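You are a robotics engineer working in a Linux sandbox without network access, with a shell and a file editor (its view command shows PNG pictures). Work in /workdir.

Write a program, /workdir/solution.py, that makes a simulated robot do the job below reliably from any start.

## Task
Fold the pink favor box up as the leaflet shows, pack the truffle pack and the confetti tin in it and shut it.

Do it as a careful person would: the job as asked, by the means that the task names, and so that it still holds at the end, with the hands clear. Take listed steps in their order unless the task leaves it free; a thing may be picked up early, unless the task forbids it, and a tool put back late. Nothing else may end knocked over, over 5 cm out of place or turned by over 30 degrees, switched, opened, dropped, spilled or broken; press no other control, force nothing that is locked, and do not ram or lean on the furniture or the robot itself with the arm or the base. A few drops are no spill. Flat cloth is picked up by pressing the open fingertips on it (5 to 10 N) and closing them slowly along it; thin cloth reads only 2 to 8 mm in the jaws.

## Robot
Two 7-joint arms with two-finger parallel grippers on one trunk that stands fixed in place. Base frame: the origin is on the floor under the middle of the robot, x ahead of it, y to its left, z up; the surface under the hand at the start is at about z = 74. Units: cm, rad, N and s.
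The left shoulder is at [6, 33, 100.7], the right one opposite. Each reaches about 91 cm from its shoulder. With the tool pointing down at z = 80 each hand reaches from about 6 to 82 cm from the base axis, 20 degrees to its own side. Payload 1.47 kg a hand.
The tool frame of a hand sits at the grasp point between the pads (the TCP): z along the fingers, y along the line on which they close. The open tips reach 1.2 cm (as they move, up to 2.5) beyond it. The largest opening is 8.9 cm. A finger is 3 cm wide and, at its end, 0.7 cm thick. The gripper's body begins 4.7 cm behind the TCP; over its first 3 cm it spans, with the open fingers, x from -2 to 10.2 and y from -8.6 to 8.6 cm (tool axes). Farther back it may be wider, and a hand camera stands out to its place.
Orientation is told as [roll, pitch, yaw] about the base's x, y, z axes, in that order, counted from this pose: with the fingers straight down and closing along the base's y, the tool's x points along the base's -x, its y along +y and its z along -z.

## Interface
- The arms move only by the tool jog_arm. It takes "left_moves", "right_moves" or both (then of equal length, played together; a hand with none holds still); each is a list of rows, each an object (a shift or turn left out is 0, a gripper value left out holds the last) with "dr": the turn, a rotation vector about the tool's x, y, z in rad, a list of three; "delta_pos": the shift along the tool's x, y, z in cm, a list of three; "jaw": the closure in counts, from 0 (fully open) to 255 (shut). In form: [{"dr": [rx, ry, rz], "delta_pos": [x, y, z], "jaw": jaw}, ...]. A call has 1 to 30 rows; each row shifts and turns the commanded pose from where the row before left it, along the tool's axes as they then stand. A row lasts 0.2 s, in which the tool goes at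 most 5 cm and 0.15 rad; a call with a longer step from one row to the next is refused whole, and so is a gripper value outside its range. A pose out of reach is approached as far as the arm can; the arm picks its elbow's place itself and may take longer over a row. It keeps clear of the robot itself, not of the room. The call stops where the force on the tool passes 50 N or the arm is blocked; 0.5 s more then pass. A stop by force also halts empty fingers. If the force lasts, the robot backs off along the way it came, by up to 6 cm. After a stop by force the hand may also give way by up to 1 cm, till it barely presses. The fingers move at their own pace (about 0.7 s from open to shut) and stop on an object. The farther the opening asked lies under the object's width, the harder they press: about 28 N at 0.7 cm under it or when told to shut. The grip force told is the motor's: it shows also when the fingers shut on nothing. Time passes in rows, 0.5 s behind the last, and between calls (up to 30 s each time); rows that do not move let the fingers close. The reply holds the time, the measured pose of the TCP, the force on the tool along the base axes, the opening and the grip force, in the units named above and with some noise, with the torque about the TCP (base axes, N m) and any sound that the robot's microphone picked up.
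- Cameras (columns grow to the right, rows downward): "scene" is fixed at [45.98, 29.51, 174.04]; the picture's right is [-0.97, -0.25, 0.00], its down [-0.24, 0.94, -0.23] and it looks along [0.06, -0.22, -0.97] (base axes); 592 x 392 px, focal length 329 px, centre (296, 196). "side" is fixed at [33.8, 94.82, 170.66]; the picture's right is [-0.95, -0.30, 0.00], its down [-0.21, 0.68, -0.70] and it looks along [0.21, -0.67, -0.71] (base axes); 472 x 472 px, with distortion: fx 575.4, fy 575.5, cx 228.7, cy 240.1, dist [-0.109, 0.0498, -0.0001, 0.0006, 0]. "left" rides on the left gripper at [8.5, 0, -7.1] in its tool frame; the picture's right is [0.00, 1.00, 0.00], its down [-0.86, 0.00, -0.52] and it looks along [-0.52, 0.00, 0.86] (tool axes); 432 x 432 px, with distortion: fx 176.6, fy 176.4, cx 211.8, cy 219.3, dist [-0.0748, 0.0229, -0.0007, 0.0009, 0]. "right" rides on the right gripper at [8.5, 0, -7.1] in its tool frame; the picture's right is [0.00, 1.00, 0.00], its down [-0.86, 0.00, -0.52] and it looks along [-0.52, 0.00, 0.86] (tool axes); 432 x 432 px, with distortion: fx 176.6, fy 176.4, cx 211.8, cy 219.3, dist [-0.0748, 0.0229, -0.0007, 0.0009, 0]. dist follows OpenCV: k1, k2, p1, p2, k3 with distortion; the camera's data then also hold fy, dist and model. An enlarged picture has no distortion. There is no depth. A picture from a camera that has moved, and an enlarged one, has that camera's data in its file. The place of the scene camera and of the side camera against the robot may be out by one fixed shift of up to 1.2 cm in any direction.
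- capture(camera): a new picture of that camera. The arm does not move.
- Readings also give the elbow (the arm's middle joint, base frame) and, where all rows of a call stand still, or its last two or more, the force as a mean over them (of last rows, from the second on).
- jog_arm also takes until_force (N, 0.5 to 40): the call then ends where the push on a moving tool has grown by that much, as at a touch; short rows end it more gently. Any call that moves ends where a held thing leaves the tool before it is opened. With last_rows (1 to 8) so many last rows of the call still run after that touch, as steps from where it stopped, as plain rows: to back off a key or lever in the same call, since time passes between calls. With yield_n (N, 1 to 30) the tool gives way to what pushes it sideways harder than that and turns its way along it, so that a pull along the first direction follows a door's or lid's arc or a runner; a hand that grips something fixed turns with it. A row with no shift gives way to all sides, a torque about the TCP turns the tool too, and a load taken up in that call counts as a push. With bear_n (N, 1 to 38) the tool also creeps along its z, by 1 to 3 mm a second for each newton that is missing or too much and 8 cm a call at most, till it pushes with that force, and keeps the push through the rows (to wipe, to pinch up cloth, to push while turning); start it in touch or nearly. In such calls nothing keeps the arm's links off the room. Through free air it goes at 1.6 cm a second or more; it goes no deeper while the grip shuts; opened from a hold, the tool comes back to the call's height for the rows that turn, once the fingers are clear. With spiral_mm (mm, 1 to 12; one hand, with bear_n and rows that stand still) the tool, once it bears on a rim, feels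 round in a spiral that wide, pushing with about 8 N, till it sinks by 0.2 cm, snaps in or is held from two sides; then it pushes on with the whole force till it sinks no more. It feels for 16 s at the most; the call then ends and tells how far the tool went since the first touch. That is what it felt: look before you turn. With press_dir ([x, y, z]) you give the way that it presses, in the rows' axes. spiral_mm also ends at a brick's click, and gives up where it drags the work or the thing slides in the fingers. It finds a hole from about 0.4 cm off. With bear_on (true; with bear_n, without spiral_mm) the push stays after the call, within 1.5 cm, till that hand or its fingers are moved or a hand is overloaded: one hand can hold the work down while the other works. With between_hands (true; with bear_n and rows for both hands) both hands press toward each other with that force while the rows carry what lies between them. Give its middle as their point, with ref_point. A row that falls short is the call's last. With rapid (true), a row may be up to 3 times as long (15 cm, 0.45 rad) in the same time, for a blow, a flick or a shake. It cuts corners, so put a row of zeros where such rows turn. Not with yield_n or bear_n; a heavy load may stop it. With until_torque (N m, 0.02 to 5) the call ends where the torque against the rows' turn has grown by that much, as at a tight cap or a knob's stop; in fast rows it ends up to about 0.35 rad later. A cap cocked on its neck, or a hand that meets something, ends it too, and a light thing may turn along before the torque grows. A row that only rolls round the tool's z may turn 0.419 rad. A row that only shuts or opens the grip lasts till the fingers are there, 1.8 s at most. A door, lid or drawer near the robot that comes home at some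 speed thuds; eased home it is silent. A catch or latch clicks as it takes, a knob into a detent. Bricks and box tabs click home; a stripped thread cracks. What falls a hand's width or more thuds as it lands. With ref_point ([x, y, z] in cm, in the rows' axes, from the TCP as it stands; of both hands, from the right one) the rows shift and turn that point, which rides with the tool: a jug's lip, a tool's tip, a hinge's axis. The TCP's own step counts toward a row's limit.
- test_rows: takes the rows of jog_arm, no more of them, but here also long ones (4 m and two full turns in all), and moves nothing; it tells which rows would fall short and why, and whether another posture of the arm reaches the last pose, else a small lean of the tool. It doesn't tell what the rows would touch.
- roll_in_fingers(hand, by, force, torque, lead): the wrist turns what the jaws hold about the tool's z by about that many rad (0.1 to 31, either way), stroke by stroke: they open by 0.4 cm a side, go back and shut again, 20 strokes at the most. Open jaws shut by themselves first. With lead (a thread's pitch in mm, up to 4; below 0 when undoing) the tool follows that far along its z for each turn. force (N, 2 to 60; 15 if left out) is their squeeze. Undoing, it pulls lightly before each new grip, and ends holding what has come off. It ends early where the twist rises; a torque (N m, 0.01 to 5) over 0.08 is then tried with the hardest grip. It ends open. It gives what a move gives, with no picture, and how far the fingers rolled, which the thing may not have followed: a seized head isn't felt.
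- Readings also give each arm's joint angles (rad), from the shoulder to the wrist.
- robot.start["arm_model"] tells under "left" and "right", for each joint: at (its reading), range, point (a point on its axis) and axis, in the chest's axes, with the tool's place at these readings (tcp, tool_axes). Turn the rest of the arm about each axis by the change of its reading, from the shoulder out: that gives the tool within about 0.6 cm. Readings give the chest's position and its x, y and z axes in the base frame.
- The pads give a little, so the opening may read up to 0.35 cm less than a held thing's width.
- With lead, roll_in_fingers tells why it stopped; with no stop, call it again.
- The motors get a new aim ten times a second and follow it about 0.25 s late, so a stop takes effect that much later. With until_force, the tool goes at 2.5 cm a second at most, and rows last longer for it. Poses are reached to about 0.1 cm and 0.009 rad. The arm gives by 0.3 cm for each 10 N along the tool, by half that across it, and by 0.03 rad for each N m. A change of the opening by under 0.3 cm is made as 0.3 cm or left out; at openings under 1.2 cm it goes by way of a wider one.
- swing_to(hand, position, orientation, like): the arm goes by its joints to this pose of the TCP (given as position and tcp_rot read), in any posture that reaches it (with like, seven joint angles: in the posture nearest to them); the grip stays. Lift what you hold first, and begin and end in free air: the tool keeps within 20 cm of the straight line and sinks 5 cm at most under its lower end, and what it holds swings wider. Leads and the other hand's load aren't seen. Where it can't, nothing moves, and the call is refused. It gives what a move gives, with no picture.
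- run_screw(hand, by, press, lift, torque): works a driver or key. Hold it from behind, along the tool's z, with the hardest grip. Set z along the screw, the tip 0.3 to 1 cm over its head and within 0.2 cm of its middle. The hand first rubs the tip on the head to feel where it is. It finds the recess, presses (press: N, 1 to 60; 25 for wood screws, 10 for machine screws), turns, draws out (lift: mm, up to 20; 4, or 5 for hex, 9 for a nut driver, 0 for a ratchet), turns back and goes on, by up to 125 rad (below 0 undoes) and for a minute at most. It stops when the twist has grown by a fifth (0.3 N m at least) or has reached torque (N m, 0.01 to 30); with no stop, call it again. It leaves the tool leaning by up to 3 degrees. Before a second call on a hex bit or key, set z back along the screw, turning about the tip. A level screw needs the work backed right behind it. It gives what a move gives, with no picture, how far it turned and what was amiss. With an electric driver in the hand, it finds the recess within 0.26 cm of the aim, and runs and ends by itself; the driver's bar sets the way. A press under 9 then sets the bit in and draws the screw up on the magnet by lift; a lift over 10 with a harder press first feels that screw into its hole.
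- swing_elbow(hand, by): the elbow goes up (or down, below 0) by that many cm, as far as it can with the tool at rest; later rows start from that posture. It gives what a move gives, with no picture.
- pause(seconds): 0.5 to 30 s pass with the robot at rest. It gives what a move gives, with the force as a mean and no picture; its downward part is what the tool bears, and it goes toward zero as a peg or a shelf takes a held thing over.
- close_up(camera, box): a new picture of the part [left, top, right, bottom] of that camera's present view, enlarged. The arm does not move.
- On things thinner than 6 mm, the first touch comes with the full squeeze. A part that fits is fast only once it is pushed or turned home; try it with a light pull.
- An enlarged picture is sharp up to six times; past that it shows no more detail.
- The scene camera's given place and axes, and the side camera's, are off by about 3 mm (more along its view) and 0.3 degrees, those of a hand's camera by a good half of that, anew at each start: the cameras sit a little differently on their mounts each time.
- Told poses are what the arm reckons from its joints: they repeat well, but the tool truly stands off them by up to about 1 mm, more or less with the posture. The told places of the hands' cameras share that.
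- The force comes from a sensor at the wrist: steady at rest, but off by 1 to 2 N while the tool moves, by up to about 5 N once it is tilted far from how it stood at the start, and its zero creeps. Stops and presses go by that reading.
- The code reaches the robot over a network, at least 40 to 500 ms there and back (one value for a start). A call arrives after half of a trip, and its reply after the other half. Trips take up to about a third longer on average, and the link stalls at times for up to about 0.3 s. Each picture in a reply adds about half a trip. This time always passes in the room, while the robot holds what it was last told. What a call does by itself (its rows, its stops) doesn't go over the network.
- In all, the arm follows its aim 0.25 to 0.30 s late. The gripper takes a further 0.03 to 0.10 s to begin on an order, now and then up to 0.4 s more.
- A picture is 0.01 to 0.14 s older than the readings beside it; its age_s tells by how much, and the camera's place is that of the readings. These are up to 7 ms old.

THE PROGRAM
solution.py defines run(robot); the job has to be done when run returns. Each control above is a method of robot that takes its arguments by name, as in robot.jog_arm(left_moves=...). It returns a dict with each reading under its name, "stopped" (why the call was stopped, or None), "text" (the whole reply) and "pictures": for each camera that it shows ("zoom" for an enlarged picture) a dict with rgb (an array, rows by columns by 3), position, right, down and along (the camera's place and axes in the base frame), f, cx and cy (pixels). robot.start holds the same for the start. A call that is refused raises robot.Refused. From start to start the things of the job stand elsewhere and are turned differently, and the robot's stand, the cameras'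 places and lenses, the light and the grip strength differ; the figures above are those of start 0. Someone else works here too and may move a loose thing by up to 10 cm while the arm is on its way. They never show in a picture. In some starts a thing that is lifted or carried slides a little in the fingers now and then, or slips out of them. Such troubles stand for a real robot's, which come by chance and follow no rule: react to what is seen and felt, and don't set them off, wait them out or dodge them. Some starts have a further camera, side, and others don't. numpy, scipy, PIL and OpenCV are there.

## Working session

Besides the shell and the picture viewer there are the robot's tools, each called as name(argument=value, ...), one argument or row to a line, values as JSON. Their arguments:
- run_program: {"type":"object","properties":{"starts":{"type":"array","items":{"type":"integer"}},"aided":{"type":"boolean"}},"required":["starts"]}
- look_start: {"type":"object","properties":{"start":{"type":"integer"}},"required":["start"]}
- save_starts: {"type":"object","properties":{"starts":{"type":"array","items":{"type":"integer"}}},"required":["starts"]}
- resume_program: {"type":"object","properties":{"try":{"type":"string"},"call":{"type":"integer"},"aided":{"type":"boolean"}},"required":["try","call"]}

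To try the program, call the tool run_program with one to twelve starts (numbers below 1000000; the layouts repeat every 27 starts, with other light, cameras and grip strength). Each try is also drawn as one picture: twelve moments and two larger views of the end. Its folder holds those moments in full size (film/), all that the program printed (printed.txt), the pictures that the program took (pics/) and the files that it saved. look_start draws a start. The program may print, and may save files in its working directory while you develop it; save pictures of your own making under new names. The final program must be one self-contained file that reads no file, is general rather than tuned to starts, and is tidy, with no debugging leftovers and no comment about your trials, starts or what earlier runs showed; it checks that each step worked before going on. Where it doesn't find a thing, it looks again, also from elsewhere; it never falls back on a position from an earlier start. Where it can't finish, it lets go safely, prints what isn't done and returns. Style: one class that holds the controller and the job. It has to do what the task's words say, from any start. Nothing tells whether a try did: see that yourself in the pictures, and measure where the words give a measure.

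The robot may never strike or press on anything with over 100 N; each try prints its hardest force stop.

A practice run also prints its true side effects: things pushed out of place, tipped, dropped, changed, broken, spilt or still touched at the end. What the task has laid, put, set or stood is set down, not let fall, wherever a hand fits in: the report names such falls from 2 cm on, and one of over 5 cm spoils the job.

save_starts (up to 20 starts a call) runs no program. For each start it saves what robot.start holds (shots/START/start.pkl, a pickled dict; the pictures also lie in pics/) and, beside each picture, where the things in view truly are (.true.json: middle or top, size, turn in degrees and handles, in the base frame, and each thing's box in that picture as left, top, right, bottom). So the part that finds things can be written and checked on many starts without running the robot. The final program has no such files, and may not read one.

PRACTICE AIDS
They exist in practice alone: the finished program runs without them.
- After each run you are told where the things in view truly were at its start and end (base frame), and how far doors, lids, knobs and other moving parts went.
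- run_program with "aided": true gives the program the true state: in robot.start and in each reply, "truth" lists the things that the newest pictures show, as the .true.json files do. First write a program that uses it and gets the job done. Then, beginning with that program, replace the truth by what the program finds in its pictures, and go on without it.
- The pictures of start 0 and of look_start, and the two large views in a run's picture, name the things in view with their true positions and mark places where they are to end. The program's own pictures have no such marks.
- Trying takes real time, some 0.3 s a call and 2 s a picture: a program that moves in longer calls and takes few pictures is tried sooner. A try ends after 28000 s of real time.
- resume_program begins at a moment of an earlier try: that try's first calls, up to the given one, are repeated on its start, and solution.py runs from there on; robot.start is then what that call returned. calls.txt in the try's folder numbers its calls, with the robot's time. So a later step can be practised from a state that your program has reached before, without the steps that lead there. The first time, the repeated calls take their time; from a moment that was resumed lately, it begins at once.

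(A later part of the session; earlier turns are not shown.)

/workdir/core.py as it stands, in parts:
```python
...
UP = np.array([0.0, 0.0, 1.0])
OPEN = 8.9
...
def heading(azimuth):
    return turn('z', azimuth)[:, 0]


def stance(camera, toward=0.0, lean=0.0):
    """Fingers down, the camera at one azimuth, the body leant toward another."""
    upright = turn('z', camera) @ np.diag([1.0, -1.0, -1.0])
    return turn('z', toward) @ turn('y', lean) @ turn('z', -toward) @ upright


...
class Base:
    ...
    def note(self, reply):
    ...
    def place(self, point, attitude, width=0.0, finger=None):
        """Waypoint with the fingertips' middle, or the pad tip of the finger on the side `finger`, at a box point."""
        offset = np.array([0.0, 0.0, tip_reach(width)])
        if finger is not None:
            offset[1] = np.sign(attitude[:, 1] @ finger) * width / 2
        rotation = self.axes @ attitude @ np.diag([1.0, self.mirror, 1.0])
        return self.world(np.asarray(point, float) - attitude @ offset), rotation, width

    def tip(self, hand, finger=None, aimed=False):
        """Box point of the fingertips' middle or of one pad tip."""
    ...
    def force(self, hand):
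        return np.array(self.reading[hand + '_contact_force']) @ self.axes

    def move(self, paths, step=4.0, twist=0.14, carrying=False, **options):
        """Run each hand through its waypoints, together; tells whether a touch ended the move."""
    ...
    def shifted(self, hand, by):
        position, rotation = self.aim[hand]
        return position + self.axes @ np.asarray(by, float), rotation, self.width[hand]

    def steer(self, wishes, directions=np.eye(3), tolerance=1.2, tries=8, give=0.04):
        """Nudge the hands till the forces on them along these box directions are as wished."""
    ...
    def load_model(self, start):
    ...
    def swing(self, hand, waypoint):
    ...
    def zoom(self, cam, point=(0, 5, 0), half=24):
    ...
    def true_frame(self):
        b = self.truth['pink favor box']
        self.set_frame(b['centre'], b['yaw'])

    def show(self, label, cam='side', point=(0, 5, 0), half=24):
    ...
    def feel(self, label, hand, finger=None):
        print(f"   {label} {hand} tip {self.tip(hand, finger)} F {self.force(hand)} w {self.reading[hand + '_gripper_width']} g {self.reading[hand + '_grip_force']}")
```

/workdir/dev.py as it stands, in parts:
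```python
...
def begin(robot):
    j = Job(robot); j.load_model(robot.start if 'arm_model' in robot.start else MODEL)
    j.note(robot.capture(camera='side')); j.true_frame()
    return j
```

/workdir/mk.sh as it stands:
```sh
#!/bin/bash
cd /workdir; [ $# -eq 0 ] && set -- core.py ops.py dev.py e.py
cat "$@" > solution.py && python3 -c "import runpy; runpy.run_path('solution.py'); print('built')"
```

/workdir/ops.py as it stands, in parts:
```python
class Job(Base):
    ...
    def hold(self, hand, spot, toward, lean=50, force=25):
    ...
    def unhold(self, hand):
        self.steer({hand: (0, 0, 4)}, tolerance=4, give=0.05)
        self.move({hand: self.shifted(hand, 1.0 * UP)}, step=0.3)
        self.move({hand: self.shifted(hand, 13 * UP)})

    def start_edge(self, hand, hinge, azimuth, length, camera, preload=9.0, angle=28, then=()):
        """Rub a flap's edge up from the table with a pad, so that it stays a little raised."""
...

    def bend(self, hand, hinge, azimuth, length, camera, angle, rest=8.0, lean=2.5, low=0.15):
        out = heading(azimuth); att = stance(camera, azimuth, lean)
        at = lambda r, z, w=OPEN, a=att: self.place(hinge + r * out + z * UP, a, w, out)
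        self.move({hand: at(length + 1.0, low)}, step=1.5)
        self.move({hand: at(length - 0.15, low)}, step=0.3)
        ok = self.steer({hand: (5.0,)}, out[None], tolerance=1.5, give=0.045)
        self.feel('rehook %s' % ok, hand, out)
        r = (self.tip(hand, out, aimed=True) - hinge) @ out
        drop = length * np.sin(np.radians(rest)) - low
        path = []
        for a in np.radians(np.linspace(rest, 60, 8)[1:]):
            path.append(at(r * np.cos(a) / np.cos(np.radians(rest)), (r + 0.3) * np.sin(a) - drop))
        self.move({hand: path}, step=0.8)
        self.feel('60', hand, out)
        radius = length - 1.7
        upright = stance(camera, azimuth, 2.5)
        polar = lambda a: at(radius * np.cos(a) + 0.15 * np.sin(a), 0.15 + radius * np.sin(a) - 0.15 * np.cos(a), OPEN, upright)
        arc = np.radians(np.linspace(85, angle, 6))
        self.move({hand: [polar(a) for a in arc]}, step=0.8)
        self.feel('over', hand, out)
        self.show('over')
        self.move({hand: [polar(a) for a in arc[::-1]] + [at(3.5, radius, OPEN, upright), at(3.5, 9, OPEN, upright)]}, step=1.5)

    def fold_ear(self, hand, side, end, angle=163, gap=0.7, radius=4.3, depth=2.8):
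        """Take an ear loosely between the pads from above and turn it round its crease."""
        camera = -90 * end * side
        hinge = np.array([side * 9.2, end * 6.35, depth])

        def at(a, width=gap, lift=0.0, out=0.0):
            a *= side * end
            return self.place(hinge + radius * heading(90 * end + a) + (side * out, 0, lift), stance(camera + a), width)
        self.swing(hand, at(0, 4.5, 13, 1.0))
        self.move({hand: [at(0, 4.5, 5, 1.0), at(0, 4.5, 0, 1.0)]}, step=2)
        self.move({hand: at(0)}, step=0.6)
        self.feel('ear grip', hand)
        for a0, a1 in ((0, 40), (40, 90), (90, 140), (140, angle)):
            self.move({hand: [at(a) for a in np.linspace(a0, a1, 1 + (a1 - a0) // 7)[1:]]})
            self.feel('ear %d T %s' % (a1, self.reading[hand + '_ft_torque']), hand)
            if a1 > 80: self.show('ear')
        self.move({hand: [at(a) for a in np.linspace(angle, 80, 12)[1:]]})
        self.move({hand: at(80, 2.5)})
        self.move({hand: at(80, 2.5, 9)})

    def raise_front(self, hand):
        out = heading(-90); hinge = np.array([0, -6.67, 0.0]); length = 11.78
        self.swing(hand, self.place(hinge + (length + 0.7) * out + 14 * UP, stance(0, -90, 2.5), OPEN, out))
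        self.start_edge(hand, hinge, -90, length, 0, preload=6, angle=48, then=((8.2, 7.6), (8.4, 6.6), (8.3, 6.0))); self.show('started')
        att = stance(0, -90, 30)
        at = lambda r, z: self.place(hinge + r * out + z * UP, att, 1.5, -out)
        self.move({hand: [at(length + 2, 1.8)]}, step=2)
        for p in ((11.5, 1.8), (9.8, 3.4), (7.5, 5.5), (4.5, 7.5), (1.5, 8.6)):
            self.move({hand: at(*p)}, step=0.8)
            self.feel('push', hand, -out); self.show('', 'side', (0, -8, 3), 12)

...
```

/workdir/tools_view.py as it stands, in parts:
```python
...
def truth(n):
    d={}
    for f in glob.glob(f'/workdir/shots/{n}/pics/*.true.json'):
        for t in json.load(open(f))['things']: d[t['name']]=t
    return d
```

```bash
cd /workdir && ls runs/020_start20 runs/025_start20 | head -30; cat runs/020_start20/printed.txt | cut -c1-150 | head -70; echo; cat runs/025_start20/printed.txt | cut -c1-170
```

```text
runs/020_start20:
calls.txt
film
film.png
pics
printed.txt
solution.py

runs/025_start20:
calls.txt
film
film.png
pics
printed.txt
solution.py
   hold right tip [ 0.06 -4.98  1.44] F [-0.5 -0.2 23.9] w 0.0 g 20.8
   press left tip [-0.01 18.02  0.25] F [-1.   0.8  6.3] w 0.0 g 21.1
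   slide left tip [-0.77 18.05  0.24] F [3.4 0.2 5.7] w 0.0 g 20.7
   slide left tip [-1.67 18.07  0.27] F [3.6 0.6 5.9] w 0.0 g 21.5
   slide left tip [-2.76 18.06  0.26] F [3.4 0.8 5.5] w 0.0 g 21.2
   slide left tip [-2.95 18.68  0.28] F [ 0.1 -3.9  7.1] w 0.0 g 21.3
   slide left tip [-2.98 19.63  0.26] F [-0.2 -3.7  6.4] w 0.0 g 20.6
   press left tip [-0.   18.02  0.61] F [ 0.1 -0.3  7. ] w 4.03 g 1.1
   slide left tip [-0.8  18.06  0.62] F [ 3.2 -0.3  4.7] w 4.03 g 1.3
   slide left tip [-1.77 18.06  0.6 ] F [3.2 0.3 5.3] w 4.07 g 1.1
   slide left tip [-2.77 18.05  0.59] F [ 3.3 -0.3  5.1] w 4.07 g 1.3
   slide left tip [-3.   18.72  0.6 ] F [ 0.5 -4.1  6. ] w 4.0 g 0.3
   slide left tip [-3.   19.65  0.58] F [-0.5 -4.1  6.5] w 4.0 g 0.1
   press left tip [ 0.04 18.02  0.43] F [-0.9  0.7  6.4] w 0.0 g 21.4
   slide left tip [-0.73 18.    0.44] F [3.2 0.6 4.9] w 0.0 g 22.0
   slide left tip [-1.75 18.05  0.45] F [ 3.5 -0.1  5.2] w 0.0 g 22.3
   slide left tip [-2.69 18.05  0.45] F [3.5 0.7 5.5] w 0.0 g 22.0
   slide left tip [-2.91 18.63  0.47] F [ 0.5 -3.6  5.5] w 0.0 g 21.9
   slide left tip [-2.99 19.56  0.46] F [ 0.2 -4.5  6.9] w 0.0 g 21.9
71s slid:  | box [56.3, -4.6, 74.1] 0.0 0
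   edge left tip [14.27  3.04 -0.14] F [-0.4  0.7  1.2] w 8.88 g 0.2
   preload False left tip [14.1   3.21 -0.12] F [ 9.4 -0.2  2. ] w 8.92 g 0.6
   lifted left tip [13.47  3.38  2.01] F [ 8.7  1.4 -0.2] w 8.92 g 0.6
93s started: rs=6 | box [56.1, -4.6, 74.2] 1.0 0
   rehook True left tip [14.13  3.04  0.3 ] F [ 4.8  -0.18 -0.1 ] w 8.88 g 0.6
   60 left tip [11.55  3.11  4.46] F [ 4.1  -0.17  1.  ] w 8.88 g 0.4
   over left tip [5.81 2.96 3.19] F [ 2.2  -0.24  1.8 ] w 8.88 g 0.6
106s over: rs=130 | box [56.0, -4.6, 74.1] 2.0 0
110s far side: rs=69 | box [56.0, -4.6, 74.1] 2.0 0
   edge left tip [-14.52   2.94  -0.09] F [-4.57  1.78  3.5 ] w 8.88 g 0.3
   preload True left tip [-14.47   2.98  -0.08] F [-8.76  2.25  2.5 ] w 8.92 g 0.3
   lifted left tip [-13.81   3.11   2.11] F [-6.38  1.41 -1.  ] w 8.88 g 0.4
125s started: ls=6 rs=69 | box [56.2, -4.6, 74.2] 1.0 0
   rehook True left tip [-14.37   3.03   0.1 ] F [-4.58  1.28  0.  ] w 8.88 g 0.4
   60 left tip [-11.58   2.98   4.36] F [-4.16  2.07  1.8 ] w 8.88 g 0.9
   over left tip [-5.76  2.96  3.16] F [-1.4   0.12  2.  ] w 8.88 g 0.8
136s over: ls=132 rs=68 | box [56.3, -4.6, 74.1] 1.0 0
140s near side: ls=70 rs=68 | box [56.3, -4.6, 74.1] 1.0 0
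   hold right tip [  2.96 -15.01   1.47] F [ 1.   0.7 10.9] w 0.0 g 21.4
   ear grip left tip [-9.18 10.64  2.84] F [-0.2  0.   0.7] w 0.63 g 0.9
   ear 40 T [-0.08, 0.08, 0.01] left tip [-6.38  9.67  2.79] F [0.1 1.5 0.2] w 0.63 g 0.4
   ear 90 T [-0.03, 0.08, 0.0] left tip [-4.88  6.4   2.83] F [0.3 1.  0.3] w 0.63 g 0.0
168s ear: lbe=87 ls=85 rs=68 | box [55.8, -4.8, 74.2] 0.0 0
   ear 140 T [0.01, 0.12, 0.09] left tip [-6.32  3.08  2.77] F [ 0.3 -0.2 -0.5] w 0.78 g 3.4
171s ear: bw=1 fw=-2 iw=1 lbe=137 ls=79 rs=68 | box [55.9, -4.8, 74.2] 0.0 1
   ear 163 T [0.03, -0.25, 0.6] left tip [-7.47  2.32  2.92] F [ 6.5 -3.1  0. ] w 1.07 g 8.7
173s ear: fw=-7 iw=4 lbe=154 ls=82 rs=68 wt=2 | box [55.6, -4.7, 74.6] 0.0 1
      (resume) stopped in row 8 (left hand): the held thing left the tool; the commanded pose is now the measured one
183s ear done: fw=-1 lbe=82 ls=70 rs=68 | box [55.5, -4.7, 74.2] 0.0 0
   ear grip left tip [ 9.07 10.61  2.87] F [-1.1  0.6  1.3] w 0.33 g 14.2
   ear 40 T [-0.16, 0.16, -0.12] left tip [6.41 9.62 2.87] F [-0.6 -0.5  1.4] w 0.33 g 15.2
   ear 90 T [-0.16, 0.17, -0.15] left tip [4.85 6.26 2.88] F [-1.3 -1.9  1.8] w 0.33 g 15.1
197s ear: fw=-2 iw=1 lbe=82 ls=70 rbe=91 rs=90 | box [56.0, -4.6, 74.2] -1.0 1
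   ear 140 T [-0.2, 0.2, -0.09] left tip [6.32 2.93 2.91] F [-0.7 -2.9  1.4] w 0.33 g 14.3
200s ear: lbe=82 ls=70 rbe=141 rs=91 | box [56.0, -4.6, 74.2] -1.0 0
   ear 163 T [-0.03, 0.56, -1.16] left tip [7.46 2.21 2.93] F [-9.  2.  5.] w 0.67 g 16.8
202s ear: lbe=82 ls=70 rbe=154 rs=88 | box [56.2, -4.8, 74.2] 0.0 0
209s ear done: fw=-1 lbe=82 ls=70 rbe=80 rs=69 | box [56.2, -4.7, 74.2] 0.0 0
   hold left tip [ 3.06 15.97  1.37] F [ 1.  -0.9 11.5] w 0.0 g 21.5
   ear grip right tip [ -9.23 -10.66   2.79] F [-0.6  0.8  0.2] w 0.78 g 0.8
   ear 40 T [-0.04, -0.14, -0.02] right tip [-6.44 -9.71  2.82] F [-1.3 -0.6  0.1] w 0.78 g 0.7
   ear 90 T [0.0, -0.03, -0.02] right tip [-4.88 -6.39  2.85] F [-0.5 -0.6  0.6] w 0.78 g 0.4
244s ear: lbe=82 lfe=88 ls=85 rbe=80 rs=69 | box [56.1, -4.8, 74.2] -1.0 0
   ear 140 T [-0.27, -0.19, -0.1] right tip [-6.37 -3.07  2.8 ] F [1.4 2.1 0.1] w 0.48 g 11.8
248s ear: bw=-7 fw=2 lbe=82 lfe=141 ls=82 ld=5 rbe=80 rs=69 | box [56.1, -4.8, 74.4] 0.0 2
   ear 163 T [-0.2, -0.44, -1.0] right tip [-7.42 -2.37  2.9 ] F [7.3 3.5 0.2] w 0.78 g 13.7
250s ear: bw=-9 fw=1 lbe=82 lfe=154 ls=86 ld=7 rbe=80 rs=69 | box [55.6, -4.8, 74.6] -1.0 2
258s ear done: bw=-1 lbe=82 lfe=81 ls=71 rbe=80 rs=69 | box [55.7, -4.9, 74.2] -1.0 0
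   ear grip right tip [  9.15 -10.71   2.86] F [ 0.51 -0.29  0.4 ] w 0.67 g 0.2
   ear 40 T [-0.06, -0.03, 0.0] right tip [ 6.45 -9.65  2.85] F [ 0.41 -0.29  0.1 ] w 0.63 g 0.7

   hold left tip [0.14 3.44 1.38] F [-0.9  0.5 24.9] w 0.0 g 21.0
   edge right tip [  0.02 -18.66   0.01] F [-0.4 -4.6  2.4] w 8.88 g 0.5
   preload True right tip [  0.01 -18.68   0.03] F [-1.6 -6.   3.2] w 8.92 g 0.0
   lifted right tip [ -0.03 -14.63   8.55] F [-0.9 -3.2  1.6] w 8.88 g 0.4
319s : fw=37 iw=11 lbe=82 lfe=81 ls=71 rbe=80 rfe=83 rs=69 wt=12 | box [56.2, -5.0, 74.1] 0.0 0
   curl right tip [  0.05 -14.95   7.66] F [-0.1 -3.5  2.5] w 8.88 g 0.0
322s : fw=34 iw=12 | box [56.2, -5.0, 74.1] 0.0 0
   curl right tip [  0.04 -15.18   6.62] F [ 0.1 -3.6  2.1] w 8.88 g 0.2
324s : iw=10 wt=11 | box [56.2, -5.0, 74.1] 0.0 0
   curl right tip [  0.05 -15.11   6.04] F [-0.3 -4.1  2.1] w 8.88 g 0.5
326s : fw=35 | box [56.2, -5.0, 74.1] 0.0 0
330s started: fw=15 iw=1 wt=1 | box [56.2, -5.0, 74.1] 0.0 0
   push right tip [ -0.04 -18.39   1.91] F [-1.4 -3.1  0.7] w 1.52 g 0.0
334s : fw=13 iw=-1 wt=-1 | box [56.2, -5.0, 74.1] 0.0 0
   push right tip [ -0.   -16.77   3.51] F [-2.  -5.3  1.2] w 1.66 g 0.1
336s : fw=18 iw=1 wt=2 | box [56.2, -5.0, 74.1] 0.0 0
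   push right tip [  0.13 -14.6    5.98] F [-2.9 -7.8  5.1] w 1.89 g 4.3
339s : fw=17 iw=16 wt=20 | box [56.3, -4.9, 74.1] 0.0 0
   push right tip [  0.11 -11.21   7.89] F [-0.8 -2.3  3.1] w 1.89 g 3.8
342s : fw=24 iw=18 wt=45 | box [56.3, -4.9, 74.1] 0.0 0
   push right tip [-0.01 -8.19  8.79] F [ 0.7 -1.9  1.2] w 1.63 g 0.0
344s : fw=41 wt=58 | box [56.3, -4.9, 74.1] 0.0 0
   roll 15 right tip [-0.07 -5.43  9.09] F [-0.9 -1.5  0.3] w 3.03 g 0.2
346s : fw=70 iw=13 wt=52 | box [56.3, -4.9, 74.1] 0.0 0
   roll 45 right tip [-0.01 -3.88  8.56] F [-1.4 -0.1  4.3] w 4.59 g 1.6
349s : fw=79 iw=15 lfe=93 rfe=94 wt=54 | box [56.3, -4.9, 74.1] 0.0 0
   roll 75 right tip [ 0.08 -2.79  7.58] F [-1.6  2.6  8.9] w 5.07 g 4.9
351s : fw=88 iw=19 lfe=110 ls=73 rfe=112 rs=72 wt=55 | box [56.3, -4.9, 74.1] 0.0 0
   roll 100 right tip [ 0.12 -2.12  6.75] F [-2.8  7.4 15.7] w 4.66 g 7.6
353s : fw=95 iw=22 lfe=126 ls=78 rfe=127 rs=77 | box [56.3, -4.9, 74.1] 0.0 0
   roll 125 right tip [ 0.15 -2.26  6.45] F [-9.7  5.5 31.5] w 3.81 g 12.0
355s : iw=40 lfe=127 ls=79 rfe=129 rs=79 wt=43 | box [56.3, -4.9, 74.1] 0.0 0
   roll 150 right tip [ 0.3  -2.65  6.37] F [-13.7   5.9  45.2] w 3.11 g 18.2
357s : iw=42 rfe=130 rs=80 | box [56.3, -4.9, 74.1] 0.0 0
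Traceback (most recent call last):
  File "solution.py", line 388, in run
    j.roll_front(j.fore)
    ~~~~~~~~~~~~^^^^^^^^
  File "solution.py", line 368, in roll_front
    self.move({hand: self.place(p, stance(0, -90, lean), w, inward)}, step=0.6)
    ~~~~~~~~~^^^^^^^^^^^^^^^^^^^^^^^^^^^^^^^^^^^^^^^^^^^^^^^^^^^^^^^^^^^^^^^^^^
  File "solution.py", line 145, in move
    raise Trouble('the arm was ' + stop)
<run_path>.Trouble: the arm was stopped in row 1 (right hand): the force on the tool passed its limit at 53 N (the readings are from after the stop); the commanded pose i
```

```bash
cd /workdir && tail -42 runs/020_start20/solution.py
```

```text
        self.move({hand: at(0)}, step=0.6)
        self.feel('ear grip', hand)
        for a0, a1 in ((0, 40), (40, 90), (90, 140), (140, angle)):
            self.move({hand: [at(a) for a in np.linspace(a0, a1, 1 + (a1 - a0) // 7)[1:]]})
            self.feel('ear %d T %s' % (a1, self.reading[hand + '_ft_torque']), hand)
            if a1 > 80: self.show('ear')
        self.move({hand: [at(a) for a in np.linspace(angle, 80, 12)[1:]]})
        self.move({hand: at(80, 2.5)})
        self.move({hand: at(80, 2.5, 9)})


def run(robot):
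    j = Job(robot); j.load_model(robot.start); j.true_frame()
    j.hold(j.fore, (0, -5), -90)
    hand = j.aft
    for lean, w, toward in ((0, 0, 90), (15, 4, 90), (30, 0, 0)):
        att = stance(90, toward, lean)
        j.swing(hand, j.place((0, 18, 12), att, w))
        j.move({hand: j.place((0, 18, 2), att, w)})
        j.move({hand: j.place((0, 18, 0.2), att, w)}, step=0.3)
        j.steer({hand: (0, 0, 7)}); j.feel('press', hand)
        for d in ((-1, 0, 0), (-1, 0, 0), (-1, 0, 0), (0, 1, 0), (0, 1, 0)):
            j.move({hand: j.shifted(hand, d)}, step=0.5); j.feel('slide', hand)
        j.move({hand: j.shifted(hand, 10 * UP)})
    j.show('slid'); j.true_frame()
    j.swing(hand, j.place((0, 8, 16), stance(90), OPEN))
    far = (np.array([8.65, 3, 0]), 0, 5.75, 90)
    j.start_edge(hand, *far); j.show('started'); j.true_frame()
    j.bend(hand, *far, 137); j.show('far side')
    near = (np.array([-8.65, 3, 0]), 180, 5.75, 90)
    j.move({hand: j.place((-15.5, 3, 8), stance(90, 180, 2.5), OPEN, heading(180))})
    j.start_edge(hand, *near); j.show('started'); j.true_frame()
    j.bend(hand, *near, 137); j.show('near side')
    j.unhold(j.fore); j.true_frame()
    j.hold(j.fore, (3, -15), -90, force=12)
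    for side in (-1, 1):
        j.fold_ear(hand, side, 1); j.show('ear done'); j.true_frame()
    j.unhold(j.fore)
    j.hold(j.aft, (3, 16), 90, force=12)
    for side in (-1, 1):
        j.fold_ear(j.fore, side, -1); j.show('ear done'); j.true_frame()
    j.unhold(j.aft)
```

```bash
cd /workdir && python3 - <<'EOF'
import re
s=open('ops.py').read()
s=s.replace("""        self.feel('over', hand, out)
        self.show('over')
""","""        if press:
            normal = np.sin(np.radians(angle)) * out - np.cos(np.radians(angle)) * UP
            self.steer({hand: (press,)}, normal[None], tolerance=1.0, give=0.07)
        self.note(self.robot.pause(seconds=dwell))
        self.feel('over', hand, out)
        self.show('over')
""")
s=s.replace("lean=2.5, low=0.15):","lean=2.5, low=0.15, press=0, dwell=10):")
s=s.replace("angle=163, gap=0.7, radius=4.3, depth=2.8):","angle=148, gap=1.0, radius=4.6, depth=2.8):")
s=s.replace("hinge = np.array([side * 9.2, end * 6.35, depth])","hinge = np.array([side * 8.9, end * 6.35, depth])")
s=s.replace("""        for a0, a1 in ((0, 40), (40, 90), (90, 140), (140, angle)):
            self.move({hand: [at(a) for a in np.linspace(a0, a1, 1 + (a1 - a0) // 7)[1:]]})
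            self.feel('ear %d T %s' % (a1, self.reading[hand + '_ft_torque']), hand)
            if a1 > 80: self.show('ear')
""","""        self.move({hand: [at(a) for a in np.linspace(0, angle, 21)[1:]]})
        self.note(self.robot.pause(seconds=3))
        self.feel('ear T %s' % (self.reading[hand + '_ft_torque']), hand)
        self.show('ear')
""")
open('ops.py','w').write(s)
EOF
cat > e.py <<'EOF'


def run(robot):
    j = Job(robot); j.load_model(robot.start); j.true_frame()
    j.hold(j.fore, (0, -5), -90)
    hand = j.aft
    j.show('held'); j.true_frame()
    j.swing(hand, j.place((0, 8, 16), stance(90), OPEN))
    far = (np.array([8.65, 2, 0]), 0, 5.75, 90)
    j.start_edge(hand, *far); j.show('started'); j.true_frame()
    j.bend(hand, *far, 140, press=9); j.show('far side')
    near = (np.array([-8.65, 2, 0]), 180, 5.75, 90)
    j.move({hand: j.place((-15.5, 2, 8), stance(90, 180, 2.5), OPEN, heading(180))})
    j.start_edge(hand, *near); j.show('started'); j.true_frame()
    j.bend(hand, *near, 140, press=9); j.show('near side')
    j.unhold(j.fore); j.true_frame()
    j.hold(j.fore, (3, -15), -90, force=12)
    for side in (-1, 1):
        j.fold_ear(hand, side, 1); j.show('ear done'); j.true_frame()
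    j.unhold(j.fore)
    j.hold(j.aft, (3, 16), 90, force=12)
    for side in (-1, 1):
        j.fold_ear(j.fore, side, -1); j.show('ear done'); j.true_frame()
    j.unhold(j.aft)
EOF
./mk.sh
```

```text
built
```

run_program(
  starts=[20],
  aided=true,
)

```text
start 20: the program ran to its end; ended at 265 s after 131 calls; force stops 0; side effects: none; picture: runs/027_start20/film.png
truly, at the start (base frame, cm): pink favor box middle [56.3, -4.6, 74.1], turned 0.0 degrees; truffle pack middle [54.7, -32.8, 74.9], turned 177.0 degrees; pink favor box inside top [56.3, -4.5, 74.3], turned 0.0 degrees; confetti tin middle [70.2, 27.6, 74.9], turned -93.0 degrees; pink favor box left front ear middle [44.8, -13.9, 74.1], turned to -0.0 degrees (shut 90.0, open 0.0); pink favor box inner wall middle [56.3, -20.5, 74.1], turned to -0.0 degrees (shut 90.0, open 0.0); pink favor box wall top middle [56.3, -17.4, 74.1], turned to -0.0 degrees (shut 90.0, open 0.0); pink favor box front wall middle [56.3, -14.2, 74.1], turned to -0.0 degrees (shut 90.0, open 0.0); pink favor box left side middle [44.8, -4.6, 74.1], turned to -0.0 degrees (shut 90.0, open 0.0); coupe glass middle [54.1, -41.7, 78.4], turned -90.0 degrees; pink favor box left back ear middle [44.8, 4.6, 74.1], turned to 0.0 degrees (shut 90.0, open 0.0); coupe glass middle [51.5, -51.5, 78.4], turned -90.0 degrees; pink favor box right front ear middle [67.8, -13.9, 74.1], turned to -0.0 degrees (shut 90.0, open 0.0); coupe glass middle [61.9, -48.1, 78.4], turned -90.0 degrees; coupe glass middle [69.3, -41.2, 78.4], turned -90.0 degrees; pink favor box back wall middle [56.3, 4.9, 74.1], turned to -0.0 degrees (shut 90.0, open 0.0)
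truly, at the end (base frame, cm): pink favor box middle [55.6, -4.7, 74.2], turned 0.0 degrees; truffle pack middle [54.7, -32.8, 74.9], turned 177.0 degrees; pink favor box inside top [55.6, -4.6, 74.3], turned 0.0 degrees; confetti tin middle [70.2, 27.6, 74.9], turned -93.0 degrees; pink favor box right front ear middle [61.9, -11.4, 77.5], turned to 82.5 degrees (shut 90.0, open 0.0); pink favor box right side middle [64.8, -4.7, 77.0], turned to 79.8 degrees (shut 90.0, open 0.0); pink favor box front wall middle [55.7, -14.3, 74.2], turned to 0.0 degrees (shut 90.0, open 0.0); pink favor box left front ear middle [49.5, -11.5, 77.3], turned to 82.8 degrees (shut 90.0, open 0.0); pink favor box wall top middle [55.7, -17.5, 74.2], turned to -0.0 degrees (shut 90.0, open 0.0); pink favor box lid middle [55.5, 13.8, 74.1], turned to 0.0 degrees (shut 90.0, open 0.0); pink favor box inner wall middle [55.7, -20.6, 74.2], turned to 0.0 degrees (shut 90.0, open 0.0); pink favor box right back ear middle [61.9, 2.1, 77.5], turned to 81.4 degrees (shut 90.0, open 0.0); pink favor box right lid wing middle [65.8, 14.1, 74.2], turned to 0.0 degrees (shut 90.0, open 0.0); pink favor box back wall middle [55.5, 4.8, 74.2], turned to -0.0 degrees (shut 90.0, open 0.0); pink favor box left side middle [46.6, -4.8, 77.0], turned to 82.8 degrees (shut 90.0, open 0.0); pink favor box lid flap middle [55.4, 22.3, 74.2], turned to 0.0 degrees (shut 90.0, open 0.0)
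truly, parts that move: pink favor box left front ear turns from 90 (shut) to 0 (open) degrees: -0 at the start, -18.2 to 143.4 on the way, 82.8 at the end; pink favor box inner wall turns from 90 (shut) to 0 (open) degrees: -0 at the start, -0 to 0.1 on the way, 0 at the end; pink favor box wall top turns from 90 (shut) to 0 (open) degrees: -0 at the start, -0.1 to -0 on the way, -0 at the end; pink favor box front wall turns from 90 (shut) to 0 (open) degrees: -0 at the start, -0 to -0 on the way, 0 at the end; pink favor box left side turns from 90 (shut) to 0 (open) degrees: -0 at the start, -0 to 142.8 on the way, 82.8 at the end; pink favor box left back ear turns from 90 (shut) to 0 (open) degrees: 0 at the start, -18.2 to 144.1 on the way, 82.1 at the end; pink favor box right front ear turns from 90 (shut) to 0 (open) degrees: -0 at the start, -14.4 to 144 on the way, 82.5 at the end; pink favor box back wall turns from 90 (shut) to 0 (open) degrees: -0 at the start, -0.1 to -0 on the way, -0 at the end
-4.6, 74.1] 0.0 0
   edge left tip [14.3   2.   -0.11] F [0.5 0.1 0.6] w 8.88 g 0.1
   preload True left tip [14.17  2.13 -0.12] F [ 8.7 -1.1  1.6] w 8.92 g 0.8
   lifted left tip [13.61  2.26  2.01] F [8.3 0.3 0. ] w 8.92 g 0.5
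34s started: rs=6 | box [56.2, -4.6, 74.2] 1.0 0
   rehook True left tip [14.21  2.02  0.33] F [ 4.98 -1.09  0.  ] w 8.88 g 0.0
   60 left tip [11.6   2.09  4.41] F [ 4.29 -0.67  1.2 ] w 8.88 g 0.8
   over left tip [5.29 2.02 2.58] F [4.71 0.62 6.4 ] w 8.88 g 0.0
64s over: rbe=-14 rfe=-14 rs=142 | box [56.2, -4.5, 74.1] 1.0 0
68s far side: rbe=-1 rfe=-1 rs=84 | box [56.2, -4.5, 74.1] 1.0 0
   edge left tip [-14.41   1.99  -0.08] F [-5.18  1.29  1.9 ] w 8.88 g 0.3
   preload True left tip [-14.41   1.99  -0.07] F [-8.08  1.34  2.4 ] w 8.92 g 0.1
   lifted left tip [-13.76   2.03   2.3 ] F [-7.37  1.53 -0.1 ] w 8.92 g 0.2
84s started: ls=7 | box [56.3, -4.5, 74.2] 1.0 0
   rehook True left tip [-14.39   1.96   0.13] F [-4.38  1.08  0.7 ] w 8.88 g 0.2
   60 left tip [-11.62   1.96   4.55] F [-4.37  1.58  2.1 ] w 8.88 g 0.3
   over left tip [-5.24  1.95  2.7 ] F [-5.57  1.8   4.9 ] w 8.92 g 0.4
108s over: lbe=-18 lfe=-18 ls=143 | box [56.3, -4.6, 74.1] 1.0 0
112s near side: lbe=-7 lfe=-7 ls=85 | box [56.3, -4.6, 74.1] 1.0 0
   hold right tip [  3.04 -14.97   1.46] F [ 0.3 -0.1 11.3] w 0.0 g 21.6
   ear grip left tip [-8.93 10.89  2.79] F [ 0.   0.8 -0.3] w 1.04 g 0.2
   ear T [-0.06, 0.05, 0.0] left tip [-6.45  2.41  2.81] F [ 0.5  0.8 -0.1] w 1.04 g 0.1
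150s ear: lbe=144 | box [55.9, -4.8, 74.2] 0.0 0
157s ear done: lbe=82 ls=83 | box [55.9, -4.8, 74.2] 0.0 0
   ear grip left tip [ 8.93 10.86  2.77] F [ 0.4  0.3 -0.1] w 1.0 g 0.0
   ear T [-0.06, 0.12, -0.01] left tip [6.56 2.54 2.78] F [0.5 1.  0. ] w 1.0 g 0.2
176s ear: rbe=144 rs=80 | box [55.9, -4.8, 74.2] 0.0 0
183s ear done: rbe=82 rs=78 | box [55.9, -4.8, 74.2] 0.0 0
   hold left tip [ 3.01 15.95  1.36] F [ 0.7 -0.4 11.3] w 0.0 g 21.2
   ear grip right tip [ -8.92 -10.93   2.75] F [-0.4 -0.3  0.3] w 1.04 g 0.6
   ear T [0.02, -0.05, -0.02] right tip [-6.46 -2.44  2.79] F [-0.1 -0.5  0.2] w 1.04 g 0.0
226s ear: lfe=143 | box [55.8, -4.8, 74.2] 0.0 0
233s ear done: lfe=83 | box [55.8, -4.8, 74.2] 0.0 0
   ear grip right tip [  8.92 -10.92   2.77] F [ 0.4 -0.1  0.3] w 1.0 g 0.2
   ear T [0.01, -0.05, -0.01] right tip [ 6.46 -2.42  2.78] F [-0.7 -0.1  0.4] w 1.04 g 0.1
251s ear: rfe=144 rs=81 | box [55.8, -4.8, 74.2] 0.0 0
260s ear done: rfe=82 rs=80 | box [55.8, -4.8, 74.2] 0.0 0
```

```bash
cd /workdir && python3 - <<'EOF'
s=open('ops.py').read()
i=s.index("    def raise_front(")
s=s[:i]+'''    @staticmethod
    def inner_wall(wall, curl, along):
        """A point on the inner wall, with the front wall at one angle and its two top creases sharing another."""
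        ray = lambda a: np.array([0.0, -np.cos(np.radians(a)), np.sin(np.radians(a))])
        return np.array([0, -6.67, 0.15]) + 5.71 * ray(wall) + 0.68 * ray(wall + curl / 2) + along * ray(wall + curl)

    def raise_front(self, hand):
        out = heading(-90); hinge = np.array([0, -6.67, 0.0]); length = 11.78
        att = stance(0, -90, 2.5)
        at = lambda r, z: self.place(hinge + r * out + z * UP, att, OPEN, out)
        self.swing(hand, at(length + 0.7, 14))
        self.move({hand: at(length + 0.7, 0.8)})
        self.move({hand: [at(length + 0.7, -0.15), at(length - 0.15, -0.15)]}, step=0.25)
        self.steer({hand: (6, 2.5)}, np.array([out, UP]), tolerance=1.0, give=0.035)
        self.feel('preload', hand, out)
        aim = self.tip(hand, out, aimed=True) - hinge
        r, z = aim @ out, aim[2]
        self.move({hand: [at(r * np.cos(a), z * np.cos(a) + r * np.sin(a)) for a in np.radians(np.linspace(0, 45, 8)[1:])]}, step=0.8)
        self.feel('lifted', hand, out); self.show('', hand)
        self.move({hand: [at(5.5, 8.4), at(1.0, 8.3)]}, step=0.8)
        self.feel('up', hand, out); self.show('', hand)
        grip = lambda wall, curl, w=0.9: self.place(self.inner_wall(wall, curl, 1.9), stance(0, 90, wall + curl - 90), w)
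        self.move({hand: grip(80, 10)}, step=0.6)
        self.feel('grip', hand); self.show('', hand)
        for wall, curl in ((60, 40), (35, 75), (8, 112)):
            self.move({hand: grip(wall, curl)}, step=0.6, twist=0.07)
            self.feel('curl', hand); self.show('', hand)
        self.move({hand: grip(25, 65)}, step=0.6, twist=0.07)
        self.move({hand: grip(25, 65, 4)})
        self.move({hand: self.shifted(hand, 6 * UP)})
        self.show('free', hand)

    def roll_front(self, hand):
        inward = heading(90)

        def push(wall, curl, width, lean, gap=0.15):
            a, b = np.radians(wall + curl), np.radians(lean)
            face, across = np.array([0, -np.sin(a), -np.cos(a)]), np.array([0, np.cos(b), np.sin(b)])
            point = self.inner_wall(wall, curl, 3.0) + gap * face - 0.62 * across * (face @ across < 0)
            return self.place(point, stance(0, -90, lean), width, inward)
        self.move({hand: [self.place((0, -17, 12), stance(0, -90, 30), 5, inward), push(20, 60, 5, 30, 3)]}, step=2)
        for state in ((35, 62, 5, 30), (60, 68, 5, 30), (80, 75, 5, 30), (86, 94, 4.8, 30), (88, 122, 3.8, 15), (89, 150, 2.6, 5), (90, 168, 1.7, 0), (90, 180, 1.0, 0), (90, 183, 0.4, 0)):
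            self.move({hand: push(*state)}, step=0.5, twist=0.07)
            self.feel('roll %s' % (state,), hand, inward); self.show('', hand)
            if 'sound' in self.reading['text'] or 'click' in self.reading['text']: print(self.reading['text'][-300:])
        self.move({hand: self.place((0, -6.3, 2.8), stance(0), 3)}, step=0.6)
        self.move({hand: self.place((0, -6.3, 12), stance(0), 3)}, step=2)
        self.show('free', hand)
'''
open('ops.py','w').write(s)
EOF
cat > e.py <<'EOF'


def run(robot):
    j = begin(robot)
    j.hold(j.aft, (0, 3.5), 90, force=25); j.show('held'); j.true_frame()
    j.raise_front(j.fore); j.true_frame()
    j.roll_front(j.fore)
EOF
./mk.sh; tail -3 runs/027_start20/calls.txt
```

```text
built
129 261.5 s jog_arm
130 263.2 s jog_arm
131 265.0 s jog_arm
```

resume_program(
  try="027_start20",
  call=131,
  aided=true,
)

```text
start 20: the program ran to its end; ended at 349 s after 56 calls; force stops 0; side effects: favor is still touched; picture: runs/028_start20/film.png
truly, at the start (base frame, cm): pink favor box middle [56.3, -4.6, 74.1], turned 0.0 degrees; truffle pack middle [54.7, -32.8, 74.9], turned 177.0 degrees; pink favor box inside top [56.3, -4.5, 74.3], turned 0.0 degrees; confetti tin middle [70.2, 27.6, 74.9], turned -93.0 degrees; pink favor box left front ear middle [44.8, -13.9, 74.1], turned to -0.0 degrees (shut 90.0, open 0.0); pink favor box inner wall middle [56.3, -20.5, 74.1], turned to -0.0 degrees (shut 90.0, open 0.0); pink favor box wall top middle [56.3, -17.4, 74.1], turned to -0.0 degrees (shut 90.0, open 0.0); pink favor box front wall middle [56.3, -14.2, 74.1], turned to -0.0 degrees (shut 90.0, open 0.0); pink favor box left side middle [44.8, -4.6, 74.1], turned to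 -0.0 degrees (shut 90.0, open 0.0); coupe glass middle [54.1, -41.7, 78.4], turned -90.0 degrees; pink favor box left back ear middle [44.8, 4.6, 74.1], turned to 0.0 degrees (shut 90.0, open 0.0); coupe glass middle [51.5, -51.5, 78.4], turned -90.0 degrees; pink favor box right front ear middle [67.8, -13.9, 74.1], turned to -0.0 degrees (shut 90.0, open 0.0); coupe glass middle [61.9, -48.1, 78.4], turned -90.0 degrees; coupe glass middle [69.3, -41.2, 78.4], turned -90.0 degrees; pink favor box back wall middle [56.3, 4.9, 74.1], turned to -0.0 degrees (shut 90.0, open 0.0)
truly, at the end (base frame, cm): pink favor box middle [55.8, -4.8, 74.1], turned 0.0 degrees; truffle pack middle [54.7, -32.8, 74.9], turned 177.0 degrees; pink favor box inside top [55.8, -4.6, 74.3], turned 0.0 degrees; confetti tin middle [70.2, 27.6, 74.9], turned -93.0 degrees; pink favor box back wall middle [55.7, 4.7, 74.1], turned to 0.1 degrees (shut 90.0, open 0.0); pink favor box left back ear middle [49.6, 1.9, 77.3], turned to 82.1 degrees (shut 90.0, open 0.0); pink favor box right back ear middle [62.0, 2.0, 77.5], turned to 81.4 degrees (shut 90.0, open 0.0); pink favor box left side middle [46.8, -4.9, 77.0], turned to 82.8 degrees (shut 90.0, open 0.0); pink favor box right side middle [64.9, -4.8, 77.0], turned to 79.8 degrees (shut 90.0, open 0.0); pink favor box right front ear middle [62.1, -11.5, 77.5], turned to 82.5 degrees (shut 90.0, open 0.0); pink favor box left front ear middle [49.7, -11.5, 77.3], turned to 82.7 degrees (shut 90.0, open 0.0); pink favor box lid middle [55.7, 13.7, 74.2], turned to -0.1 degrees (shut 90.0, open 0.0); pink favor box front wall middle [55.8, -14.3, 74.2], turned to 0.6 degrees (shut 90.0, open 0.0); pink favor box wall top middle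 [55.8, -17.5, 74.2], turned to -0.2 degrees (shut 90.0, open 0.0); pink favor box inner wall middle [55.8, -20.7, 74.2], turned to -0.2 degrees (shut 90.0, open 0.0); pink favor box left lid wing middle [45.4, 14.0, 74.2], turned to 0.0 degrees (shut 90.0, open 0.0)
truly, parts that move: pink favor box left front ear turns from 90 (shut) to 0 (open) degrees: -0 at the start, -18.2 to 143.4 on the way, 82.7 at the end; pink favor box inner wall turns from 90 (shut) to 0 (open) degrees: -0 at the start, -0.2 to 0.1 on the way, -0.2 at the end; pink favor box wall top turns from 90 (shut) to 0 (open) degrees: -0 at the start, -0.2 to -0 on the way, -0.2 at the end; pink favor box front wall turns from 90 (shut) to 0 (open) degrees: -0 at the start, -0 to 0.7 on the way, 0.6 at the end; pink favor box left side turns from 90 (shut) to 0 (open) degrees: -0 at the start, -0 to 142.8 on the way, 82.8 at the end; pink favor box left back ear turns from 90 (shut) to 0 (open) degrees: 0 at the start, -18.2 to 144.1 on the way, 82.1 at the end; pink favor box right front ear turns from 90 (shut) to 0 (open) degrees: -0 at the start, -14.4 to 144 on the way, 82.5 at the end; pink favor box back wall turns from 90 (shut) to 0 (open) degrees: -0 at the start, -0.1 to 0.1 on the way, 0.1 at the end
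   hold left tip [0.13 3.39 1.35] F [ 0.5 -0.8 24.7] w 0.0 g 21.2
279s held: lbe=82 lfe=83 ls=83 rbe=81 rfe=82 rs=80 | box [55.8, -4.9, 74.1] 0.0 0
   preload right tip [  0.08 -18.47  -0.01] F [ 0.2 -5.8  2.7] w 8.88 g 0.3
   lifted right tip [  0.01 -14.71   8.  ] F [-0.7  0.2  0. ] w 8.88 g 0.0
296s :  | box [55.8, -4.8, 74.1] 0.0 0
   up right tip [ 0.01 -7.6   8.29] F [-0.1  0.1  0.2] w 8.88 g 0.1
299s :  | box [55.8, -4.8, 74.1] 0.0 0
   grip right tip [-0.02 -7.75  8.37] F [-0.3 -0.1  0.2] w 0.93 g 0.1
302s :  | box [55.8, -4.8, 74.1] 0.0 0
   curl right tip [ 0.02 -9.31  7.64] F [0.1 0.2 0. ] w 0.93 g 0.0
305s :  | box [55.8, -4.8, 74.1] 0.0 0
   curl right tip [  0.01 -10.94   5.94] F [0.1 0.  0.4] w 0.93 g 0.0
307s :  | box [55.8, -4.8, 74.1] 0.0 0
   curl right tip [  0.01 -11.62   3.24] F [-0.3 -0.1  0.8] w 0.93 g 0.0
310s :  | box [55.8, -4.8, 74.1] 0.0 0
316s free:  | box [55.8, -4.8, 74.1] 0.0 0
   roll (35, 62, 5, 30) right tip [ -0.02 -11.95   6.71] F [-0.5  0.  -0.7] w 5.0 g 0.0
322s :  | box [55.8, -4.8, 74.1] 0.0 0
   roll (60, 68, 5, 30) right tip [-0.   -8.24  7.85] F [-0.4  0.2 -0.4] w 5.0 g 0.0
326s :  | box [55.8, -4.8, 74.1] 0.0 0
   roll (80, 75, 5, 30) right tip [-0.01 -4.67  7.76] F [-0.4  0.  -0.4] w 5.0 g 0.0
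329s :  | box [55.8, -4.8, 74.1] 0.0 0
   roll (86, 94, 4.8, 30) right tip [ 0.01 -3.61  6.46] F [-0.3  0.3 -0.2] w 4.74 g 0.1
332s :  | box [55.8, -4.8, 74.1] 0.0 0
   roll (88, 122, 3.8, 15) right tip [ 0.01 -3.65  4.77] F [0.  0.3 0.1] w 3.74 g 0.1
335s :  | box [55.8, -4.8, 74.1] 0.0 0
   roll (89, 150, 2.6, 5) right tip [ 0.03 -4.53  3.55] F [-0.1 -0.1  0.2] w 2.59 g 0.1
337s :  | box [55.8, -4.8, 74.1] 0.0 0
   roll (90, 168, 1.7, 0) right tip [ 0.05 -5.26  2.99] F [-0.6  0.3 -0.2] w 1.63 g 0.0
339s :  | box [55.8, -4.8, 74.1] 0.0 0
   roll (90, 180, 1.0, 0) right tip [ 0.   -5.81  2.83] F [ 0.  -0.2  0.3] w 1.04 g 0.0
341s :  | box [55.8, -4.8, 74.1] 0.0 0
   roll (90, 183, 0.4, 0) right tip [-0.03 -6.06  2.8 ] F [-0.2 -0.2 -0.1] w 0.33 g 0.1
343s :  | box [55.8, -4.8, 74.1] 0.0 0
348s free:  | box [55.8, -4.8, 74.1] 0.0 0
```

```bash
cd /workdir && sed -n '132,150p' runs/028_start20/calls.txt; cat > e.py <<'EOF'


def run(robot):
    j = begin(robot); self = j
    j.hold(j.aft, (0, 3.5), 90, force=25); j.show('held'); j.true_frame()
    hand = j.fore
    out = heading(-90); hinge = np.array([0, -6.67, 0.0]); length = 11.78
    j.swing(hand, j.place(hinge + (length + 0.7) * out + 14 * UP, stance(0, -90, 2.5), OPEN, out))
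    for lean, pre, press, step in ((2.5, 6, 2.5, 0.7), (2.5, 6, 2.5, 0.15), (2.5, 9, 2.5, 0.7), (2.5, 9, 2.5, 0.15), (2.5, 12, 2.5, 0.15), (2.5, 4, 2.5, 0.15),
                                   (2.5, 9, 6, 0.15), (0.5, 6, 2.5, 0.15), (0.5, 9, 2.5, 0.15), (6, 6, 2.5, 0.15), (6, 9, 2.5, 0.15), (-2, 6, 2.5, 0.15), (-2, 9, 2.5, 0.15)):
        att = stance(0, -90, lean)
        at = lambda r, z: self.place(hinge + r * out + z * UP, att, OPEN, out)
        self.move({hand: [at(length + 0.7, 1.5), at(length + 0.7, 0.8)]})
        self.move({hand: [at(length + 0.7, -0.15), at(length - 0.15, -0.15)]}, step=0.25)
        ok = self.steer({hand: (pre, press)}, np.array([out, UP]), tolerance=1.0, give=0.035)
        line = f'{lean} {pre} {press} {step} {ok} tip {j.tip(hand, out)[1:]} F {j.force(hand)[1:]}'
        aim = self.tip(hand, out, aimed=True) - hinge
        r, z = aim @ out, aim[2]
        self.move({hand: [at(r * np.cos(a), z * np.cos(a) + r * np.sin(a)) for a in np.radians([3.5, 7])]}, step=step)
        j.zoom('scene', (0, -12, 0), 8)
        z_end = j.truth['pink favor box inner wall']['centre'][2] - 74
        print(line, '->', j.tip(hand, out)[1:], j.force(hand)[1:], [round(j.truth['pink favor box ' + n]['now'], 1) for n in ('front wall', 'wall top', 'inner wall')], j.truth['pink favor box']['centre'])
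        self.move({hand: at(length + 1.0, 1.2)}, step=0.5)
EOF
./mk.sh
```

```text
132 265.4 s capture
133 267.1 s swing_to
134 269.0 s jog_arm
135 271.2 s jog_arm
136 272.9 s jog_arm
137 274.3 s jog_arm
138 275.4 s jog_arm
139 276.6 s jog_arm
140 277.8 s jog_arm
141 278.9 s jog_arm
142 279.4 s close_up
143 281.3 s swing_to
144 283.8 s jog_arm
145 285.6 s jog_arm
146 288.1 s jog_arm
147 289.3 s jog_arm
148 290.5 s jog_arm
149 291.7 s jog_arm
150 295.6 s jog_arm
built
```

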